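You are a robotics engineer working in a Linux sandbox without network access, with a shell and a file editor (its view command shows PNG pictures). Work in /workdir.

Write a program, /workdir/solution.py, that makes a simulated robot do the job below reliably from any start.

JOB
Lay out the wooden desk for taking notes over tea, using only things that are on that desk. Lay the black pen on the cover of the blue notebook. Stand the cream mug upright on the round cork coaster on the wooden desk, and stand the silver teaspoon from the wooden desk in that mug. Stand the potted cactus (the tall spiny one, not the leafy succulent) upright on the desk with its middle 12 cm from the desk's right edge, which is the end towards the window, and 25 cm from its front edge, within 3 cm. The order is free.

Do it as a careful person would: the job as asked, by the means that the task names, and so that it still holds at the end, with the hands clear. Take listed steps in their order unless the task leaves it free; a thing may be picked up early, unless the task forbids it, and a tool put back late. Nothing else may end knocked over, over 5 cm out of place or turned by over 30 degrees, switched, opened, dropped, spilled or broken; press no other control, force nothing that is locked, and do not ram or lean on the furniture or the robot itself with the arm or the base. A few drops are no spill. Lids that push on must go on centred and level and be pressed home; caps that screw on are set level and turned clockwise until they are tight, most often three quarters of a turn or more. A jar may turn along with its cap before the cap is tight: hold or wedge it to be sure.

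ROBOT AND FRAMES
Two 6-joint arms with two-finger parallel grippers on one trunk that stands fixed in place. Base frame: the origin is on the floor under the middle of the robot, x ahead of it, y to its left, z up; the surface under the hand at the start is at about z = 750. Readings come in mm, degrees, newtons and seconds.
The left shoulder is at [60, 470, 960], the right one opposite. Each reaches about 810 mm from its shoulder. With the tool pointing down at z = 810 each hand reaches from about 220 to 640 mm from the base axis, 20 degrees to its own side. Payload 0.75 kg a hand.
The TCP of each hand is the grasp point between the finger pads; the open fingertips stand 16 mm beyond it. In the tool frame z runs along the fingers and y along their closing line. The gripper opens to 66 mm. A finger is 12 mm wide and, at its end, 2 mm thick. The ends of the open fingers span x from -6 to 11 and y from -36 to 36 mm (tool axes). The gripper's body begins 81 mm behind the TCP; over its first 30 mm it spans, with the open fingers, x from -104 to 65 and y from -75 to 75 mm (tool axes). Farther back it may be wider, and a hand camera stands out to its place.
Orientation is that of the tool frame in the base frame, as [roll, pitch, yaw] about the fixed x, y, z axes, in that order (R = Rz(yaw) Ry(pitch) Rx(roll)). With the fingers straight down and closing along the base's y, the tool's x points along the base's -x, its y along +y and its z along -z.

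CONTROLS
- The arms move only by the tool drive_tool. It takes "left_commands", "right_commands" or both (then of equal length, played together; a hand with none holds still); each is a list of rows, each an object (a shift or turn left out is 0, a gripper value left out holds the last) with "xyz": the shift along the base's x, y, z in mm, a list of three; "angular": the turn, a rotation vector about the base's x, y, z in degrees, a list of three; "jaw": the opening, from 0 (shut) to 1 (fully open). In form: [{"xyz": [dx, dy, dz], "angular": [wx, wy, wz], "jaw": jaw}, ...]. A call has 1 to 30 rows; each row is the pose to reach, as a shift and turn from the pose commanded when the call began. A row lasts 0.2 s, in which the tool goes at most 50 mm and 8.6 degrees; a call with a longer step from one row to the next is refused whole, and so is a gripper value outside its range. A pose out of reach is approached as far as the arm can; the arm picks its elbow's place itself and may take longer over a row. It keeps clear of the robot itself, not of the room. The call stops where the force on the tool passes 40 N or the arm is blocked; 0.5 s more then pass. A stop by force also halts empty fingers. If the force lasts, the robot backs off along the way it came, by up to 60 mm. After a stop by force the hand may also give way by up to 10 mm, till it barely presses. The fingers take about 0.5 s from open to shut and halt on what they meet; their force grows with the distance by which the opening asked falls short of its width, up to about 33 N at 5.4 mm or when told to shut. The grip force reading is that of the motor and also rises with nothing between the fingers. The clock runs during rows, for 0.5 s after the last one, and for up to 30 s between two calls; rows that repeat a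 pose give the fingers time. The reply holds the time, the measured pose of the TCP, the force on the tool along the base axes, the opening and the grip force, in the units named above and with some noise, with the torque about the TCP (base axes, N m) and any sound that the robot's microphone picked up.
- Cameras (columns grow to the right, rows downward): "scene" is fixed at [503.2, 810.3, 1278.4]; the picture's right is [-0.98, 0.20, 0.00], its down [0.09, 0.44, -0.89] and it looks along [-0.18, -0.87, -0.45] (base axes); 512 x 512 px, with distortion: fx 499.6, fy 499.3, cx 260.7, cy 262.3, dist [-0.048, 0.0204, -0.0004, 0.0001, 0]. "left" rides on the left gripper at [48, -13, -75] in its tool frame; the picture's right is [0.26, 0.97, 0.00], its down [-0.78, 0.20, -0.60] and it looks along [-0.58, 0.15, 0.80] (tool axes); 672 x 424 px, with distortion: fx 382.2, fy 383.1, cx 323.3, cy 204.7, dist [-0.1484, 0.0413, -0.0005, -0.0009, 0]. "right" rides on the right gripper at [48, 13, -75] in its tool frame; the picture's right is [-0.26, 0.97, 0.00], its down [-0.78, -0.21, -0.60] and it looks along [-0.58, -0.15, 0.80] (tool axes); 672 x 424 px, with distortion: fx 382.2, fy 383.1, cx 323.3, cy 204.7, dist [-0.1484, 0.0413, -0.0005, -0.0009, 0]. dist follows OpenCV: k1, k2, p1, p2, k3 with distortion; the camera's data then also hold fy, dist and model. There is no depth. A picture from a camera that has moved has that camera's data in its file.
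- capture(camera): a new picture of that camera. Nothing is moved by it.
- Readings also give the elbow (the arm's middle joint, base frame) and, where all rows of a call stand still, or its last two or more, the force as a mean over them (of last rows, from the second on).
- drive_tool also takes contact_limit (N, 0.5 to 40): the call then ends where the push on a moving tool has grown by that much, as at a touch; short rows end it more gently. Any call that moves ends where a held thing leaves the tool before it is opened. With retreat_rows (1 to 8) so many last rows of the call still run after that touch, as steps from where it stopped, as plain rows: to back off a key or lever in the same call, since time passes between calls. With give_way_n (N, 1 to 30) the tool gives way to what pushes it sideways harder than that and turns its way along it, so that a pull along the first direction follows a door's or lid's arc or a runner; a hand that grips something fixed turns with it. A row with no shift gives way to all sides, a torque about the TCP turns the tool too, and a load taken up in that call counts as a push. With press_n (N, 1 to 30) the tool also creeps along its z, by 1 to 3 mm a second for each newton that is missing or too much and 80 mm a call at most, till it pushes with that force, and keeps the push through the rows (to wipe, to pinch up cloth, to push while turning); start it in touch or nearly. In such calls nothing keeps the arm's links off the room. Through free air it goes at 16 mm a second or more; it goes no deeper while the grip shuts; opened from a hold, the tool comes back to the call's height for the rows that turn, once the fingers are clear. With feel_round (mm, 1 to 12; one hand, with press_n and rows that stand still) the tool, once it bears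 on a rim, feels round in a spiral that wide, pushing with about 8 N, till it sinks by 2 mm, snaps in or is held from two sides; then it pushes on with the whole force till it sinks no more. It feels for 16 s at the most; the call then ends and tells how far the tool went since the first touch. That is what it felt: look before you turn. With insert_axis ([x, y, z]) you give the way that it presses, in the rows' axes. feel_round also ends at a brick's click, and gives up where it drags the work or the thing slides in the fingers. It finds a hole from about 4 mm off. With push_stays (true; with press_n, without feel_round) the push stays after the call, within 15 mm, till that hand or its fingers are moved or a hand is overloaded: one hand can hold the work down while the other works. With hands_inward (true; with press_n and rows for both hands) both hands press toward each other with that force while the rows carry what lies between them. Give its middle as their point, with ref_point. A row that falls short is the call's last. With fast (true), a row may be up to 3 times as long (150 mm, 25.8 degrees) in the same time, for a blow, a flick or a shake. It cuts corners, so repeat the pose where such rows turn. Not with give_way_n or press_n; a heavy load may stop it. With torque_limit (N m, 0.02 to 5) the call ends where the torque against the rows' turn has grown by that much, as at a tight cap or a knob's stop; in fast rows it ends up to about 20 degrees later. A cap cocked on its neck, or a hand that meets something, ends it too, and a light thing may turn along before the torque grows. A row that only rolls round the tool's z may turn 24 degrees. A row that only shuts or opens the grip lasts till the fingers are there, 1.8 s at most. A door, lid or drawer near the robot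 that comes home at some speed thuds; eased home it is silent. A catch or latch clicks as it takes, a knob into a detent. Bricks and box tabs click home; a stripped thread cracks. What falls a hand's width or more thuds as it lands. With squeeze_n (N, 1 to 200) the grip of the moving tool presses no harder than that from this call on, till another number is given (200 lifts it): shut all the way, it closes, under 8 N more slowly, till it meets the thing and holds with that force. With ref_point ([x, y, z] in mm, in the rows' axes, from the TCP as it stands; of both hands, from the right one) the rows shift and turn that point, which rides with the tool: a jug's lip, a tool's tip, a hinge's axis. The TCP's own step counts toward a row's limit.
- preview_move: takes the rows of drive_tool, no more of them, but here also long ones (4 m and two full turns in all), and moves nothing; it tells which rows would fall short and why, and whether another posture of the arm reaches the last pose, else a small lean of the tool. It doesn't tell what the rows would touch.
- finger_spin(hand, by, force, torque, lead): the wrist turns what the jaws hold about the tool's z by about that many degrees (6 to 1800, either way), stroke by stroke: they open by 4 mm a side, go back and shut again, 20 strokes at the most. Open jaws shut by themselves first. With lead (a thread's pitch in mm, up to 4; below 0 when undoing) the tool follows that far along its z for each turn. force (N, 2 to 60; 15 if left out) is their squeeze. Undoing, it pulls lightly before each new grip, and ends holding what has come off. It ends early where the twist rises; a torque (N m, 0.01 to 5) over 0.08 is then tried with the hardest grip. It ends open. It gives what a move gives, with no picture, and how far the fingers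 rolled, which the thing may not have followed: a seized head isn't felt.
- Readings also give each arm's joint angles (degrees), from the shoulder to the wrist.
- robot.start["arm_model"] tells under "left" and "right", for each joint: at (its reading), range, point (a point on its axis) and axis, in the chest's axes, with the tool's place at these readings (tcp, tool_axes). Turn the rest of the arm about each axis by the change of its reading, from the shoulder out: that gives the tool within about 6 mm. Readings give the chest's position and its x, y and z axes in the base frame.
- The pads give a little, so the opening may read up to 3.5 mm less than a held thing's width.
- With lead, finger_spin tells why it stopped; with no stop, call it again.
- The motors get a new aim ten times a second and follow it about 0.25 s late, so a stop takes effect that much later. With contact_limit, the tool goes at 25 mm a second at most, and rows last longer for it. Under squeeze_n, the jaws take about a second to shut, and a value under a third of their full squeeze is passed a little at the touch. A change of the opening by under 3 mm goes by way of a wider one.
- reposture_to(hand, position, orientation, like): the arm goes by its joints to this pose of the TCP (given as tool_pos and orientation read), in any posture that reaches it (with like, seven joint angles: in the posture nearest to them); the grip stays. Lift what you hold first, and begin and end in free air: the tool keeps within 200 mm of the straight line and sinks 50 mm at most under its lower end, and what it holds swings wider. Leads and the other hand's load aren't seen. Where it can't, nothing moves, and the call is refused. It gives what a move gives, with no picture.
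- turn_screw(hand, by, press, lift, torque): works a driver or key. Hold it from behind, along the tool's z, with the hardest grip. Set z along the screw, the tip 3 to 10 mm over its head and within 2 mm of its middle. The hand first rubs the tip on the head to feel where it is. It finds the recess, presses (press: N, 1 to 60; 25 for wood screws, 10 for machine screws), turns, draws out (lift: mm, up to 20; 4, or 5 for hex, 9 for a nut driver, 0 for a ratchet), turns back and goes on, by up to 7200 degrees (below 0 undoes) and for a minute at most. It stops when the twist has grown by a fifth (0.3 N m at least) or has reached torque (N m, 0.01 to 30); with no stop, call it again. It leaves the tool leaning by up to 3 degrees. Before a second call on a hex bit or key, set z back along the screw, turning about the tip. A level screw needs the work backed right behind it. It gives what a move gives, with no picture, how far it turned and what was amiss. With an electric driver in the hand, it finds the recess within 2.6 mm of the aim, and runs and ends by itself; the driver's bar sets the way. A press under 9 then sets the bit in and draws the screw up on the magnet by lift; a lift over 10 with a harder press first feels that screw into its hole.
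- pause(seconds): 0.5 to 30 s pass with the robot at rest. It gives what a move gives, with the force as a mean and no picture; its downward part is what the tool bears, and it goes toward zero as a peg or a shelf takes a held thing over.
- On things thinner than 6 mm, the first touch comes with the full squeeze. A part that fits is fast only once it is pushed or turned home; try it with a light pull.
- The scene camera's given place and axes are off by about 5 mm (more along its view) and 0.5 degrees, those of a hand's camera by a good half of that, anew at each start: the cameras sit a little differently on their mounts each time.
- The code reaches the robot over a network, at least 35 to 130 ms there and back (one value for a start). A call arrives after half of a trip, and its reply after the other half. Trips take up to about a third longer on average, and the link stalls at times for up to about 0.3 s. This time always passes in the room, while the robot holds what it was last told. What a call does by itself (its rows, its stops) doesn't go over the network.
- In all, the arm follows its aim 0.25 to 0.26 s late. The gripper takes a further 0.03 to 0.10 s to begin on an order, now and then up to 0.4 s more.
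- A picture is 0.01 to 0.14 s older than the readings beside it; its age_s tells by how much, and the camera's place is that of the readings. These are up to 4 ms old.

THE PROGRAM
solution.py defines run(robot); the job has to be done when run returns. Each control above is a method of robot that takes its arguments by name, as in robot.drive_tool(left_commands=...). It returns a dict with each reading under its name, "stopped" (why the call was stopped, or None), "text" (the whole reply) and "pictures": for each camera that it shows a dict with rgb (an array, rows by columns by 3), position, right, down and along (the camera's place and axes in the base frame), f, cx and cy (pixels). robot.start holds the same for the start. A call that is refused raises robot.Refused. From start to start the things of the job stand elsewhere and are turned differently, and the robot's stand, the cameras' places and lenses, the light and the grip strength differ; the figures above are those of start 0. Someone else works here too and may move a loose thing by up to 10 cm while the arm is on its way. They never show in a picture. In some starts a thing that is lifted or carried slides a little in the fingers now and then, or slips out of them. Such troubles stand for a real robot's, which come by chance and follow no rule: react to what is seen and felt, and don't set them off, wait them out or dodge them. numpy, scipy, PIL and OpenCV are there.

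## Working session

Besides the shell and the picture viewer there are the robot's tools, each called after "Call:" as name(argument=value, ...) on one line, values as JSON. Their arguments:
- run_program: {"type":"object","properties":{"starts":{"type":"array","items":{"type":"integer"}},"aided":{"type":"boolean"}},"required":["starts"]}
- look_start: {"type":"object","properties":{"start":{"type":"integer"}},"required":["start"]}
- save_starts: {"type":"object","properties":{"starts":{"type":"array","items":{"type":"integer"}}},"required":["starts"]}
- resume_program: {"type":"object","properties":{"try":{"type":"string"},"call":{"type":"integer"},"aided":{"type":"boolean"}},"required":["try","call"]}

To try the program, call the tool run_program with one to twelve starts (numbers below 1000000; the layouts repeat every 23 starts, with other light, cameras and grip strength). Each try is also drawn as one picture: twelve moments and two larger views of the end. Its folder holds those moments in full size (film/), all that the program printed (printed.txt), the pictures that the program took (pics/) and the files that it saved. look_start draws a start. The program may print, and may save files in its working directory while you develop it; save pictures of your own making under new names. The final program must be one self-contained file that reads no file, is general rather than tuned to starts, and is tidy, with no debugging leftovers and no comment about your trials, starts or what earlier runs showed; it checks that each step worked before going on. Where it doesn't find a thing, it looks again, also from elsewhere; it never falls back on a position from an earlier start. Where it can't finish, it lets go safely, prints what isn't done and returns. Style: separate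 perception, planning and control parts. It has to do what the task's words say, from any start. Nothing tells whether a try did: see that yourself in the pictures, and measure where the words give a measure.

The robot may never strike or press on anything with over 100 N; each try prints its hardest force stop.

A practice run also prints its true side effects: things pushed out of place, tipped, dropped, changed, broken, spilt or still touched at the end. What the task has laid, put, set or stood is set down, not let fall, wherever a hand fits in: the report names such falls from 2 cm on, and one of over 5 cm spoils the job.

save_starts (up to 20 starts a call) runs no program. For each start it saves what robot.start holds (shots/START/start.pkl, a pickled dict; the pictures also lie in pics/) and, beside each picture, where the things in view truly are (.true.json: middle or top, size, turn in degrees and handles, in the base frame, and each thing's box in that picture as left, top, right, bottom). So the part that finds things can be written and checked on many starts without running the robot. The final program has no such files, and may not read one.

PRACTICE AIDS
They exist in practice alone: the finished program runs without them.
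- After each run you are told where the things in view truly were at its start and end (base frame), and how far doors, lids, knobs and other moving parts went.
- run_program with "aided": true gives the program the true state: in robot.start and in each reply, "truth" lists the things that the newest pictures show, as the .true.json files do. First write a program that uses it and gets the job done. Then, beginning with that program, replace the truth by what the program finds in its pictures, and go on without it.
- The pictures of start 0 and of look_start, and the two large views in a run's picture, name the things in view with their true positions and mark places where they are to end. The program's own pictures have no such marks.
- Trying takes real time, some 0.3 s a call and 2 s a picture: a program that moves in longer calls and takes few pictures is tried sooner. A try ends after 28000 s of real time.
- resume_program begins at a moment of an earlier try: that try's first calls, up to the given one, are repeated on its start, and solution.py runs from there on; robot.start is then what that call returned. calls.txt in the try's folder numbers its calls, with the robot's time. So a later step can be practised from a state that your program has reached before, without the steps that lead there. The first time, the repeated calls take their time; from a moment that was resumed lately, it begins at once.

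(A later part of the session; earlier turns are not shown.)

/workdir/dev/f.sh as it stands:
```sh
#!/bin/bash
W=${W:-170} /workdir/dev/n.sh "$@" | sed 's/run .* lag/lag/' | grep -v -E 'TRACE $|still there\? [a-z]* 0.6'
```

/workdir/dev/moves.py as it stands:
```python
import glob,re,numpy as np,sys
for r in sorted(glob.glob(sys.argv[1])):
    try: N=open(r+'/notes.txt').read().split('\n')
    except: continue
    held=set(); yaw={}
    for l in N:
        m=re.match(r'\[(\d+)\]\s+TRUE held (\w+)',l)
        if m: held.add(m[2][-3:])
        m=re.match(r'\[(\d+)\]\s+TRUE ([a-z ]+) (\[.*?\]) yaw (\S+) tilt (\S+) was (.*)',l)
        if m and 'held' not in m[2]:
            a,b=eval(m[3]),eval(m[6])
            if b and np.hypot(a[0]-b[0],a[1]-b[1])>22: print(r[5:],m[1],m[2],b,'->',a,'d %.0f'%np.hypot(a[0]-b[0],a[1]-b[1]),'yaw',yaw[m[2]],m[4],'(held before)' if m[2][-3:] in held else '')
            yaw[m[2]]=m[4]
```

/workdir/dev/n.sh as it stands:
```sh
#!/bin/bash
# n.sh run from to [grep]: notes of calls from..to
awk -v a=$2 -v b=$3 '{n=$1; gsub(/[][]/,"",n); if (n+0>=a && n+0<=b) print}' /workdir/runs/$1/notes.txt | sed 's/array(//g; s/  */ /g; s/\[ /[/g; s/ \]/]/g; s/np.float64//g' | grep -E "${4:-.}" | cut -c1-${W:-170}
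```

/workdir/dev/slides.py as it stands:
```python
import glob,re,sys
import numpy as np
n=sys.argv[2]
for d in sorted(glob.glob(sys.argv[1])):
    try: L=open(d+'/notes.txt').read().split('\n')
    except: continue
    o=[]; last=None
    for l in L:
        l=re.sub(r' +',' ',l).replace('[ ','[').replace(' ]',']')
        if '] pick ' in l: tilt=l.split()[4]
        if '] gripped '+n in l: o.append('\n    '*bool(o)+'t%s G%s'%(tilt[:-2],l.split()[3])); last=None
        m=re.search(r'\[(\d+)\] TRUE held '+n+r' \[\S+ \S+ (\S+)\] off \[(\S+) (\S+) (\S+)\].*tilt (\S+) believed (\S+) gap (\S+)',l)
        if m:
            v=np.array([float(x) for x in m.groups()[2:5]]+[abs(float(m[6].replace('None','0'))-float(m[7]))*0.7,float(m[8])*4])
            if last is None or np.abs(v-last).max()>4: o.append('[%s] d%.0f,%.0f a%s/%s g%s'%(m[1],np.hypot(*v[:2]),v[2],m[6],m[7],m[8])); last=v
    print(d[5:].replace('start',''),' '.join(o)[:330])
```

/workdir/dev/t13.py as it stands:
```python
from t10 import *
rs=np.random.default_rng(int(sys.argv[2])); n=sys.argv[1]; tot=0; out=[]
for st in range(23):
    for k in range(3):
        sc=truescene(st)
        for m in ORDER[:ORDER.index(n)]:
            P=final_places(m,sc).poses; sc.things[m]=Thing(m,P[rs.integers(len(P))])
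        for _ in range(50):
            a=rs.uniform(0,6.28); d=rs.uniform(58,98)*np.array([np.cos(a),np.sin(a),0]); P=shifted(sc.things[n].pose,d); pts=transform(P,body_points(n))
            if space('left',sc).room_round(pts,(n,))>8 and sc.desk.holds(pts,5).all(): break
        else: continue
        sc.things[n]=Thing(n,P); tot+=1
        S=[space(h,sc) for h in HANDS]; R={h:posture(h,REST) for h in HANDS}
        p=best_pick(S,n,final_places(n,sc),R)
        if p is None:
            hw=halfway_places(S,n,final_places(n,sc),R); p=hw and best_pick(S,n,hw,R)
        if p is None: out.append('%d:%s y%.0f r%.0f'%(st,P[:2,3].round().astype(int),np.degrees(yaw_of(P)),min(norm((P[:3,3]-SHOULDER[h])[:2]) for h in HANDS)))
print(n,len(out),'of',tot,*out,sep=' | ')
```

Call:
run_program(starts=[141,146,149,153,143,156,157], aided=true)

```text
start 141: the program ran to its end; ended at 307 s after 150 calls; force stops 0; side effects: none; picture: runs/019_start141/film.png
truly, at the start (base frame, mm): potted cactus middle [677.0, -183.0, 811.0], turned -178.0 degrees; desk window end top [370.0, -130.0, 750.0], turned -90.0 degrees; pen middle [302.0, -33.0, 755.0], turned -37.0 degrees; notebook middle [367.0, 252.0, 756.0], turned -38.0 degrees; mug middle [624.0, 73.0, 797.0], turned -113.0 degrees; coaster top [490.0, -70.0, 756.0], turned -90.0 degrees; teaspoon middle [401.0, -266.0, 757.0], turned -85.0 degrees; coaster middle [490.0, -70.0, 753.0], turned -90.0 degrees; night mode button middle [725.0, -89.0, 888.0], slid to -0.0 (shut 0.0, open 1.0); monitor power button middle [725.0, -89.0, 865.0], slid to -0.0 (shut 0.0, open 1.0)
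truly, at the end (base frame, mm): potted cactus middle [472.0, -212.0, 811.0], turned -133.0 degrees; desk window end top [370.0, -130.0, 750.0], turned -90.0 degrees; pen middle [370.0, 251.0, 768.0], turned 50.0 degrees; notebook middle [367.0, 252.0, 756.0], turned -38.0 degrees; mug middle [477.0, -86.0, 803.0], turned -132.0 degrees; coaster top [490.0, -70.0, 756.0], turned -90.0 degrees; teaspoon middle [490.0, -55.0, 825.0], turned -93.0 degrees
truly, parts that move: night mode button slides from 0 (shut) to 1 (open) mm: -0 at the start, -0 to -0 on the way, -0 at the end; monitor power button slides from 0 (shut) to 1 (open) mm: -0 at the start, -0 to -0 on the way, -0 at the end; main mouse button slides from 0 (shut) to 1 (open) mm: -0 at the start, -0 to -0 on the way, -0 at the end; scroll wheel turns from 0 (shut) to 360 (open) degrees: -0 at the start, -0 to -0 on the way, -0 at the end; menu mouse button slides from 0 (shut) to 1 (open) mm: -0 at the start, -0 to -0 on the way, -0 at the end; monitor screen turns from 0 (shut) to 20 (open) degrees: -0.1 at the start, -0.1 to -0.1 on the way, -0.1 at the end; monitor neck turns from 0 (shut) to -30 (open) degrees: 0 at the start, 0 to 0 on the way, 0 at the end
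cpu 67 calls 150

start 146: the program ran to its end; ended at 299 s after 155 calls; force stops 0; side effects: none; picture: runs/019_start146/film.png
truly, at the start (base frame, mm): potted cactus middle [711.0, -217.0, 811.0], turned -57.0 degrees; desk window end top [370.0, -80.0, 750.0], turned -90.0 degrees; pen middle [346.0, 107.0, 755.0], turned -3.0 degrees; notebook middle [342.0, 255.0, 756.0], turned 113.0 degrees; mug middle [639.0, 167.0, 797.0], turned 177.0 degrees; coaster top [490.0, -20.0, 756.0], turned -90.0 degrees; teaspoon middle [361.0, -20.0, 757.0], turned -57.0 degrees; coaster middle [490.0, -20.0, 753.0], turned -90.0 degrees
truly, at the end (base frame, mm): potted cactus middle [472.0, -164.0, 811.0], turned 4.0 degrees; desk window end top [370.0, -80.0, 750.0], turned -90.0 degrees; pen middle [342.0, 255.0, 767.0], turned 22.0 degrees; notebook middle [342.0, 254.0, 756.0], turned 113.0 degrees; mug middle [473.0, -24.0, 803.0], turned -177.0 degrees; coaster top [490.0, -20.0, 756.0], turned -90.0 degrees; teaspoon middle [511.0, -28.0, 826.0], turned 170.0 degrees
truly, parts that move: menu mouse button slides from 0 (shut) to 1 (open) mm: -0 at the start, -0 to -0 on the way, -0 at the end; main mouse button slides from 0 (shut) to 1 (open) mm: -0 at the start, -0 to -0 on the way, -0 at the end; scroll wheel turns from 0 (shut) to 360 (open) degrees: -0 at the start, -0 to -0 on the way, -0 at the end; night mode button slides from 0 (shut) to 1 (open) mm: -0 at the start, -0 to -0 on the way, -0 at the end; monitor power button slides from 0 (shut) to 1 (open) mm: -0 at the start, -0 to -0 on the way, -0 at the end; monitor screen turns from 0 (shut) to 20 (open) degrees: -0.1 at the start, -0.1 to -0.1 on the way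, -0.1 at the end; monitor neck turns from 0 (shut) to -30 (open) degrees: 0 at the start, 0 to 0 on the way, 0 at the end
cpu 68 calls 155

start 149: the program ran to its end; ended at 332 s after 181 calls; force stops 0; side effects: none; picture: runs/019_start149/film.png
truly, at the start (base frame, mm): potted cactus middle [614.0, -136.0, 811.0], turned 25.0 degrees; desk window end top [370.0, -80.0, 750.0], turned -90.0 degrees; pen middle [441.0, 92.0, 755.0], turned -175.0 degrees; notebook middle [436.0, 324.0, 756.0], turned -1.0 degrees; mug middle [642.0, 88.0, 797.0], turned 149.0 degrees; coaster top [465.0, 5.0, 756.0], turned -98.0 degrees; teaspoon middle [309.0, -139.0, 757.0], turned -105.0 degrees; coaster middle [465.0, 5.0, 753.0], turned -98.0 degrees
truly, at the end (base frame, mm): potted cactus middle [471.0, -168.0, 811.0], turned 56.0 degrees; desk window end top [370.0, -80.0, 750.0], turned -90.0 degrees; pen middle [442.0, 300.0, 768.0], turned -91.0 degrees; notebook middle [437.0, 324.0, 756.0], turned -1.0 degrees; mug middle [469.0, 24.0, 803.0], turned 84.0 degrees; coaster top [465.0, 5.0, 756.0], turned -98.0 degrees; teaspoon middle [486.0, -1.0, 826.0], turned 169.0 degrees
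truly, parts that move: menu mouse button slides from 0 (shut) to 1 (open) mm: -0 at the start, -0 to -0 on the way, -0 at the end; main mouse button slides from 0 (shut) to 1 (open) mm: -0 at the start, -0 to -0 on the way, -0 at the end; scroll wheel turns from 0 (shut) to 360 (open) degrees: -0 at the start, -0 to -0 on the way, -0 at the end; night mode button slides from 0 (shut) to 1 (open) mm: -0 at the start, -0 to -0 on the way, -0 at the end; monitor power button slides from 0 (shut) to 1 (open) mm: -0 at the start, -0 to -0 on the way, -0 at the end; monitor screen turns from 0 (shut) to 20 (open) degrees: -0.1 at the start, -0.1 to -0.1 on the way, -0.1 at the end; monitor neck turns from 0 (shut) to -30 (open) degrees: 0 at the start, 0 to 0 on the way, 0 at the end
[74] mug: it has slid in the fingers
cpu 69 calls 181

start 153: the program ran to its end; ended at 312 s after 160 calls; force stops 0; side effects: none; picture: runs/019_start153/film.png
truly, at the start (base frame, mm): potted cactus middle [755.0, -292.0, 811.0], turned -59.0 degrees; desk window end top [370.0, -130.0, 750.0], turned -90.0 degrees; pen middle [328.0, -49.0, 755.0], turned -13.0 degrees; notebook middle [331.0, 240.0, 756.0], turned 156.0 degrees; mug middle [616.0, 38.0, 797.0], turned -67.0 degrees; coaster top [490.0, -70.0, 756.0], turned -90.0 degrees; teaspoon middle [286.0, -105.0, 757.0], turned -3.0 degrees; coaster middle [490.0, -70.0, 753.0], turned -90.0 degrees
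truly, at the end (base frame, mm): potted cactus middle [471.0, -210.0, 811.0], turned 1.0 degrees; desk window end top [370.0, -130.0, 750.0], turned -90.0 degrees; pen middle [330.0, 241.0, 768.0], turned 65.0 degrees; notebook middle [331.0, 240.0, 756.0], turned 156.0 degrees; mug middle [492.0, -91.0, 803.0], turned -81.0 degrees; coaster top [490.0, -70.0, 756.0], turned -90.0 degrees; teaspoon middle [497.0, -58.0, 825.0], turned -121.0 degrees
truly, parts that move: main mouse button slides from 0 (shut) to 1 (open) mm: -0 at the start, -0 to -0 on the way, -0 at the end; menu mouse button slides from 0 (shut) to 1 (open) mm: -0 at the start, -0 to -0 on the way, -0 at the end; scroll wheel turns from 0 (shut) to 360 (open) degrees: -0 at the start, -0 to -0 on the way, -0 at the end; night mode button slides from 0 (shut) to 1 (open) mm: -0 at the start, -0 to -0 on the way, -0 at the end; monitor power button slides from 0 (shut) to 1 (open) mm: -0 at the start, -0 to -0 on the way, -0 at the end; monitor screen turns from 0 (shut) to 20 (open) degrees: -0.1 at the start, -0.1 to -0.1 on the way, -0.1 at the end; monitor neck turns from 0 (shut) to -30 (open) degrees: 0 at the start, 0 to 0 on the way, 0 at the end
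[33] pen: things have been moved
cpu 72 calls 160

start 143: the program ran to its end; ended at 335 s after 171 calls; force stops 0; side effects: none; picture: runs/019_start143/film.png
truly, at the start (base frame, mm): potted cactus middle [557.0, -303.0, 811.0], turned 94.0 degrees; desk window end top [320.0, -180.0, 750.0], turned -90.0 degrees; pen middle [238.0, -31.0, 755.0], turned -154.0 degrees; notebook middle [422.0, 166.0, 756.0], turned 93.0 degrees; mug middle [600.0, 45.0, 797.0], turned -77.0 degrees; coaster top [393.0, -153.0, 756.0], turned -174.0 degrees; teaspoon middle [267.0, -157.0, 757.0], turned 75.0 degrees; coaster middle [393.0, -153.0, 753.0], turned -174.0 degrees; night mode button middle [675.0, -139.0, 888.0], slid to -0.0 (shut 0.0, open 1.0); monitor power button middle [675.0, -139.0, 865.0], slid to -0.0 (shut 0.0, open 1.0); mouse battery cover middle [618.0, 298.0, 778.0], turned -102.0 degrees; computer mouse middle [641.0, 293.0, 764.0], turned -102.0 degrees; menu mouse button middle [667.0, 272.0, 777.0], slid to -0.0 (shut 0.0, open 1.0)
truly, at the end (base frame, mm): potted cactus middle [423.0, -264.0, 811.0], turned 125.0 degrees; desk window end top [320.0, -180.0, 750.0], turned -90.0 degrees; pen middle [420.0, 171.0, 768.0], turned -176.0 degrees; notebook middle [422.0, 166.0, 756.0], turned 93.0 degrees; mug middle [409.0, -147.0, 803.0], turned 17.0 degrees; coaster top [393.0, -153.0, 756.0], turned -174.0 degrees; teaspoon middle [412.0, -153.0, 825.0], turned 163.0 degrees; coaster middle [393.0, -153.0, 753.0], turned -174.0 degrees; mouse battery cover middle [618.0, 298.0, 778.0], turned -102.0 degrees
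truly, parts that move: night mode button slides from 0 (shut) to 1 (open) mm: -0 at the start, -0 to -0 on the way, -0 at the end; monitor power button slides from 0 (shut) to 1 (open) mm: -0 at the start, -0 to -0 on the way, -0 at the end; menu mouse button slides from 0 (shut) to 1 (open) mm: -0 at the start, -0 to -0 on the way, -0 at the end; main mouse button slides from 0 (shut) to 1 (open) mm: -0 at the start, -0 to -0 on the way, -0 at the end; scroll wheel turns from 0 (shut) to 360 (open) degrees: -0 at the start, -0 to -0 on the way, -0 at the end; second shift key slides from 0 (shut) to 1 (open) mm: -0 at the start, -0 to -0 on the way, -0 at the end; second control key slides from 0 (shut) to 1 (open) mm: -0 at the start, -0 to -0 on the way, -0 at the end; touchpad slides from 0 (shut) to 1 (open) mm: -0 at the start, -0 to -0 on the way, -0 at the end
[60] mug: things have been moved
cpu 72 calls 171

start 156: the program ran to its end; ended at 357 s after 167 calls; force stops 0; side effects: none; picture: runs/019_start156/film.png
truly, at the start (base frame, mm): potted cactus middle [580.0, -164.0, 811.0], turned 78.0 degrees; desk window end top [370.0, -80.0, 750.0], turned -90.0 degrees; pen middle [274.0, 93.0, 755.0], turned 10.0 degrees; notebook middle [427.0, 276.0, 756.0], turned -3.0 degrees; mug middle [668.0, 137.0, 797.0], turned -162.0 degrees; coaster top [379.0, -4.0, 756.0], turned -4.0 degrees; teaspoon middle [350.0, -157.0, 757.0], turned -137.0 degrees; coaster middle [379.0, -4.0, 753.0], turned -4.0 degrees
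truly, at the end (base frame, mm): potted cactus middle [471.0, -170.0, 811.0], turned 109.0 degrees; desk window end top [370.0, -80.0, 750.0], turned -90.0 degrees; pen middle [436.0, 276.0, 768.0], turned 87.0 degrees; notebook middle [428.0, 276.0, 756.0], turned -3.0 degrees; mug middle [362.0, 2.0, 803.0], turned 159.0 degrees; coaster top [379.0, -4.0, 756.0], turned -4.0 degrees; teaspoon middle [373.0, 13.0, 825.0], turned -55.0 degrees
truly, parts that move: menu mouse button slides from 0 (shut) to 1 (open) mm: -0 at the start, -0 to -0 on the way, -0 at the end; main mouse button slides from 0 (shut) to 1 (open) mm: -0 at the start, -0 to -0 on the way, -0 at the end; scroll wheel turns from 0 (shut) to 360 (open) degrees: -0 at the start, -0 to -0 on the way, -0 at the end; night mode button slides from 0 (shut) to 1 (open) mm: -0 at the start, -0 to -0 on the way, -0 at the end; monitor power button slides from 0 (shut) to 1 (open) mm: -0 at the start, -0 to -0 on the way, -0 at the end; monitor screen turns from 0 (shut) to 20 (open) degrees: -0.1 at the start, -0.1 to -0.1 on the way, -0.1 at the end; monitor neck turns from 0 (shut) to -30 (open) degrees: 0 at the start, 0 to 0 on the way, 0 at the end
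cpu 76 calls 167

start 157: the program ran to its end; ended at 418 s after 196 calls; force stops 0; side effects: none; picture: runs/019_start157/film.png
truly, at the start (base frame, mm): potted cactus middle [642.0, -142.0, 811.0], turned -9.0 degrees; desk window end top [270.0, -80.0, 750.0], turned -90.0 degrees; pen middle [247.0, 28.0, 755.0], turned -100.0 degrees; notebook middle [356.0, 329.0, 756.0], turned -86.0 degrees; mug middle [511.0, 81.0, 797.0], turned 113.0 degrees; coaster top [376.0, 29.0, 756.0], turned 93.0 degrees; teaspoon middle [229.0, -131.0, 757.0], turned 27.0 degrees; coaster middle [376.0, 29.0, 753.0], turned 93.0 degrees; night mode button middle [625.0, -39.0, 888.0], slid to -0.0 (shut 0.0, open 1.0); monitor power button middle [625.0, -39.0, 865.0], slid to -0.0 (shut 0.0, open 1.0); teaspoon middle [680.0, -850.0, 817.0], turned -82.0 degrees
truly, at the end (base frame, mm): potted cactus middle [375.0, -159.0, 811.0], turned 51.0 degrees; desk window end top [270.0, -80.0, 750.0], turned -90.0 degrees; pen middle [357.0, 329.0, 767.0], turned -176.0 degrees; notebook middle [357.0, 327.0, 756.0], turned -86.0 degrees; mug middle [374.0, 45.0, 803.0], turned 96.0 degrees; coaster top [376.0, 29.0, 756.0], turned 93.0 degrees; teaspoon middle [372.0, 42.0, 824.0], turned -73.0 degrees; mouse battery cover middle [568.0, 398.0, 778.0], turned -102.0 degrees; computer mouse middle [591.0, 393.0, 764.0], turned -102.0 degrees; main mouse button middle [623.0, 400.0, 778.0], slid to -0.0 (shut 0.0, open 1.0); menu mouse button middle [617.0, 372.0, 777.0], slid to -0.0 (shut 0.0, open 1.0); scroll wheel middle [622.0, 386.0, 778.0], turned to -0.0 degrees (shut 0.0, open 360.0); mouse mat middle [601.0, 401.0, 751.0], turned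 -99.0 degrees
truly, parts that move: night mode button slides from 0 (shut) to 1 (open) mm: -0 at the start, -0 to -0 on the way, -0 at the end; monitor power button slides from 0 (shut) to 1 (open) mm: -0 at the start, -0 to -0 on the way, -0 at the end; main mouse button slides from 0 (shut) to 1 (open) mm: -0 at the start, -0 to -0 on the way, -0 at the end; menu mouse button slides from 0 (shut) to 1 (open) mm: -0 at the start, -0 to -0 on the way, -0 at the end; scroll wheel turns from 0 (shut) to 360 (open) degrees: -0 at the start, -0 to -0 on the way, -0 at the end; right arrow key slides from 0 (shut) to 1 (open) mm: -0 at the start, -0 to -0 on the way, -0 at the end; end key slides from 0 (shut) to 1 (open) mm: -0 at the start, -0 to -0 on the way, -0 at the end; down arrow key slides from 0 (shut) to 1 (open) mm: -0 at the start, -0 to -0 on the way, -0 at the end
[90] spoon: things have been moved
cpu 124 calls 196
```

```bash
cd /workdir && python3 dev/moves.py 'runs/0*' | cut -c1-170 | tail -30; (python3 dev/t13.py mug 1 & python3 dev/t13.py cactus 1; wait)
```

```text
011_start1 57 mug [438.0, 104.0, 797.0] -> [478.0, 61.0, 797.0] d 59 yaw 98.0 87.0 
011_start9 78 teaspoon [290.0, -226.0, 757.0] -> [350.0, -210.0, 757.0] d 62 yaw 76.0 77.0 
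011_start9 131 potted cactus [544.0, -506.0, 811.0] -> [613.0, -570.0, 780.0] d 94 yaw 72.0 11.0 
013_start1 39 pen [271.0, 84.0, 755.0] -> [221.0, 160.0, 755.0] d 91 yaw -59.0 -59.0 
013_start20 63 mug [590.0, -112.0, 797.0] -> [614.0, -56.0, 797.0] d 61 yaw 68.0 68.0 
014_start11 40 pen [441.0, 92.0, 755.0] -> [376.0, 91.0, 755.0] d 65 yaw -175.0 -175.0 
014_start20 64 mug [590.0, -112.0, 797.0] -> [556.0, -167.0, 797.0] d 65 yaw 68.0 70.0 
015_start4 72 coaster [320.0, -62.0, 753.0] -> [296.0, -65.0, 753.0] d 24 yaw -179.0 -178.0 
016_start14 79 mug [603.0, -70.0, 797.0] -> [603.0, 1.0, 797.0] d 71 yaw -41.0 -41.0 
016_start22 99 teaspoon [310.0, -269.0, 757.0] -> [396.0, -290.0, 757.0] d 89 yaw 85.0 85.0 
017_start100 92 teaspoon [361.0, -20.0, 757.0] -> [295.0, -19.0, 757.0] d 66 yaw -57.0 -61.0 
017_start107 66 mug [616.0, 39.0, 797.0] -> [559.0, 65.0, 797.0] d 63 yaw -67.0 -64.0 
017_start111 30 teaspoon [229.0, -131.0, 757.0] -> [224.0, -87.0, 758.0] d 44 yaw 27.0 32.0 
017_start93 40 pen [271.0, 84.0, 755.0] -> [220.0, 13.0, 754.0] d 87 yaw -59.0 -69.0 
018_start107 74 coaster [490.0, -70.0, 753.0] -> [464.0, -104.0, 753.0] d 43 yaw -90.0 -95.0 
018_start116 67 mug [438.0, 104.0, 797.0] -> [496.0, 103.0, 797.0] d 58 yaw 98.0 91.0 
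018_start121 108 teaspoon [227.0, -36.0, 757.0] -> [251.0, -22.0, 760.0] d 28 yaw -88.0 -59.0 
018_start124 65 mug [640.0, -259.0, 797.0] -> [600.0, -301.0, 797.0] d 58 yaw -77.0 -78.0 
019_start143 59 mug [600.0, 45.0, 797.0] -> [569.0, 8.0, 797.0] d 48 yaw -77.0 -77.0 
019_start143 61 mug [569.0, 8.0, 797.0] -> [541.0, -25.0, 797.0] d 43 yaw -77.0 -78.0 
019_start153 32 pen [328.0, -49.0, 755.0] -> [322.0, -2.0, 755.0] d 47 yaw -13.0 -13.0 
019_start153 34 pen [322.0, -2.0, 755.0] -> [323.0, 47.0, 755.0] d 49 yaw -13.0 -4.0 
019_start157 89 teaspoon [229.0, -131.0, 757.0] -> [208.0, -78.0, 757.0] d 57 yaw 27.0 36.0 
mug | 2 | of | 69 | 18:[ 763  152] y-162 r772 | 18:[ 754  131] y-162 r773
cactus | 10 | of | 69 | 1:[ 743 -166] y-112 r747 | 2:[ 783 -304] y41 r742 | 3:[ 754 -151] y-178 r764 | 8:[ 761 -164] y-56 r765 | 12:[ 835 -303] y10 r793 | 13:[ 721 -124] y109 r747 | 15:[ 769 -213] y-59 r754 | 15:[ 841 -248] y-59 r812 | 19:[714 -92] y-9 r755 | 19:[683 -81] y-9 r734
```

```bash
cd /workdir && python3 dev/slides.py 'runs/019*' mug | cut -c1-200;  W=170 dev/f.sh 019_start149 69 76 'TRUE|grip|moved'; grep -h "] desk" runs/019*/notes.txt | cut -c1-90; python3 -c "import pyflakes" ; awk 'length>125' src/p*.py | grep -v 'note(' | wc -l; awk 'length>120' src/p*.py | grep -v 'note(' | wc -l
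```

```text
019_141 t40 G8.1 [66] d9,-1 a3/1 g7.3 [68] d10,-1 a3/0 g7.3 [72] d3,-0 a1/0 g7.3 [77] d2,-3 a0/1 g26.5
019_143 t30 G6.1 [80] d21,0 a9/0 g4.4 [82] d15,0 a8/2 g4.4 [88] d5,0 a1/1 g4.4 [93] d5,-2 a0/1 g26.2
019_146 t40 G8.1 [68] d6,-1 a2/1 g8.1 [79] d3,-3 a0/2 g26.1
019_149 t40 G8.4 [71] d6,-15 a1/0 g9.8 [72] d8,-14 a0/1 g4.6 
    t30 G5.3 [94] d16,1 a8/1 g4.3 [96] d16,1 a9/0 g4.3 [100] d2,-1 a1/0 g4.3 [105] d5,-4 a0/1 g26.4
019_153 t40 G8.2 [76] d5,-1 a4/1 g7.2 [82] d3,0 a1/0 g7.2 [87] d3,-2 a0/1 g26.2
019_156 t40 G9.5 [78] d11,-3 a7/1 g7.5 [80] d8,-3 a8/1 g7.5 [84] d5,-2 a3/0 g7.1 [89] d5,-5 a0/1 g26.2
019_157 t20 G4.2 [70] d9,2 a3/0 g4.2 [76] d2,-0 a2/1 g4.2 [81] d2,-3 a0/2 g26.2
[70] TRUE mug [640.0, 87.0, 798.0] yaw 149.0 tilt 2 was [642.0, 88.0, 797.0]
[70] gripped mug 8.4 [0.3 -0.37 0.12]
[71] TRUE held mug [631.0, 89.0, 798.0] off [1. -6. -15.2] in tool [6. -3.2 14.9] tilt 1 believed 0 gap 9.8
[71] moved left miss [-1.6 -0.72 1.81] lag [0.02 3.13 0.31 0.09 0.28 -0.32] F [25.0, -17.0, -5.2] 
[72] TRUE held mug [601.0, 106.0, 807.0] off [5.9 -5.3 -13.9] in tool [2.8 0.8 15.7] tilt 0 believed 1 gap 4.6
[72] moved left miss [-1.29 1.02 -6.67] lag [0.07 3.5 0.47 -0.04 0.17 -0.41] F [24.5, -15.1, -7.8] 
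[73] TRUE held mug [602.0, 106.0, 798.0] off [6.2 -4.5 -13.8] in tool [3.1 1.6 15.4] tilt 1 believed 0 gap 4.6
[73] moved left miss [0.27 -0.8 2.86] lag [0.02 0.51 0.28 0.04 0.32 -0.13] F [2.7, -2.0, 5.6] 
[75] moved left miss [0.75 0.29 0.14] lag [-0.12 2.74 0.32 -0.39 0.24 0.18] F [15.6, -10.2, -3.8] 
[23] desk [ 218.8  -330.27] -0.17 -0.17 [0.27 0.11]
[29] desk [ 218.36 -331.17] -0.21 -0.21 [0.32 0.13]
[23] desk [ 176.9  -383.35] 0.08 0.08 [0.09 0.12]
[29] desk [ 167.32 -383.65] 0.12 0.12 [0.17 0.12]
[23] desk [ 221.28 -284.18] 0.07 0.07 [0.21 0.07]
[29] desk [ 218.51 -282.52] -0.29 0.11 [0.26 0.08]
[23] desk [ 223.27 -287.45] -0.16 -0.16 [0.27 0.08]
[29] desk [ 223.24 -287.44] -0.15 -0.15 [0.32 0.09]
[23] desk [ 221.95 -327.73] -0.05 -0.05 [0.21 0.06]
[29] desk [ 222.22 -329.15] -0.06 -0.06 [0.28 0.07]
[23] desk [ 213.47 -291.03] -0.61 -0.61 [0.24 0.08]
[41] desk [ 213.51 -289.95] -0.62 -0.62 [0.29 0.08]
[23] desk [ 178.16 -287.7 ] 0.49 0.09 [0.11 0.05]
[29] desk [ 127.77 -280.91] 0.52 0.12 [0.18 0.06]
26
47Traceback (most recent call last):
  File "<string>", line 1, in <module>
    import pyflakes
ModuleNotFoundError: No module named 'pyflakes'
```

```bash
cd /workdir && ls && wc -l src/p*.py && cat dev/build.sh && cat dev/devtail.py
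```

```text
desk
dev
pics
runs
shots
solution.py
src
src_bak_0349
src_bak_0458
start0
view
    20 src/p0_head.py
   145 src/p1_kin.py
   251 src/p2_view.py
   360 src/p3_things.py
   281 src/p4_room.py
   489 src/p5_plan.py
   190 src/p6_control.py
   187 src/p7_look.py
   254 src/p8_job.py
  2177 total
#!/bin/bash
cd /workdir; cat src/p*.py dev/devtail.py > dev/sol.py; cp dev/sol.py solution.py
# ---- development only
import pickle as _pk, time as _tm, traceback as _tb, builtins as _bi
np.set_printoptions(suppress=True, linewidth=250, precision=2, legacy='1.25')
_LOG, _NOTES, _ECHO, _JOB = [], [], [False], []
_TN = {'mug': 'mug', 'cactus': 'potted cactus', 'notebook': 'notebook', 'coaster': 'coaster', 'pen': 'pen', 'spoon': 'teaspoon'}
_MID = {'mug': (19, 0, 47.5), 'cactus': (0, 0, 61.5), 'notebook': (0, 0, 6.5), 'coaster': (0, 0, 3), 'pen': (0, 0, 5), 'spoon': (0, 0, 6.5)}
def note(*a):
    _NOTES.append('[%d] ' % len(_LOG) + ' '.join(str(x) for x in a))
    if _ECHO[0]: _bi.print(_NOTES[-1])
def print(*a):
    note('PRINT', *a); s = ' '.join(map(str, a))
    if sum('PRINT ' + s in n for n in _NOTES) < 2: _bi.print('[%d]' % len(_LOG), s[:60] if len(s) < 300 else s[-200:])
def _spy(o, last={}):
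    if not _JOB or 'truth' not in o or 'left_tool_pos' not in o: return
    job = _JOB[0].rig
    for t in o['truth']:
        if 'centre' in t and t['name'] in _TN.values() and t['centre'][1] > -700:
            held = [h for h, l in job.loads.items() if l and _TN[l.name] == t['name']]
            if held:
                h = held[0]; l = job.loads[h]; T = job.calibration.arm(h).pose(NOMINAL_ARM[h].solve(read_pose(o, h)))
                e = np.array(t['centre']) - transform(T @ l.pose, [_MID[l.name]])[0]
                note('    TRUE held', l.name, t['centre'], 'off', e.round(1), 'in tool', (e @ T[:3, :3]).round(1), 'tilt', t.get('tilt'), 'believed %.0f' % np.degrees(np.arccos(min(1, (T @ l.pose)[2, 2]))), 'gap', o[h + '_finger_gap'])
            elif t['name'] not in last or norm(np.subtract(last[t['name']], t['centre'])) > 1.8:
                note('    TRUE', t['name'], t['centre'], 'yaw', t['yaw'], 'tilt', t.get('tilt'), 'was', last.get(t['name']))
            else: continue
            last[t['name']] = t['centre']
class _Rec:
    def __init__(s, r): s.r, s.start, s.Refused = r, r.start, r.Refused
    def __getattr__(s, n):
        def f(**k):
            try: o = getattr(s.r, n)(**k)
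            except s.Refused as e:
                _LOG.append((n, k, str(e))); note('REFUSED', n, e); raise
            _LOG.append((n, k, dict(o))); _spy(o); return o
        return f
_init = Job.__init__
def _init2(s, r): _JOB[:] = [s]; _init(s, r)
Job.__init__ = _init2
_CALLS, _SIGHTS = [], {}
def _tap(n):
    f = getattr(Scene, n)
    def g(s, *a):
        ids = []
        for x in next(x for x in a if isinstance(x, list) and (not x or isinstance(x[0], Sight))):
            ids.append(x.view.call); _SIGHTS[x.view.call] = (x.view.camera, x.view.pose, np.packbits(x.view.clear > 0), _JOB[0].lookout.casts[x.view.camera])
        tr = {t['name']: t for l in _LOG[-4:] if not isinstance(l[2], str) for t in l[2].get('truth', ()) if 'centre' in t and t['centre'][1] > -700}
        before = {k: t.pose for k, t in s.things.items()}; r = f(s, *a)
        _CALLS.append(dict(call=len(_LOG), fn=n, name=a[0], tool=a[1] if n == 'find_held' else None, ids=ids, before=before, after={k: t.pose for k, t in s.things.items()}, desk=s.desk.pose, truth=tr, result=r))
        return r
    setattr(Scene, n, g)
for _n in ('relocate', 'confirm', 'find_held'): _tap(_n)
_vo = Lookout.view_of
def _vo2(s, c, *a, **k): v = _vo(s, c, *a, **k); v.call = len(_LOG) or c; return v
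Lookout.view_of = _vo2
_run = run
def run(robot):
    t = _tm.process_time()
    try: _run(_Rec(robot))
    except Exception: print(_tb.format_exc())
    _bi.print('cpu %.0f calls %d' % (_tm.process_time() - t, len(_LOG)))
    if type(robot).__name__ == 'Replay': return
    _pk.dump((_CALLS, _SIGHTS), open('taps.pkl', 'wb'))
    open('notes.txt', 'w').write('\n'.join(_NOTES)); _pk.dump((dict(robot.start), _LOG), open('rec.pkl', 'wb'))
```

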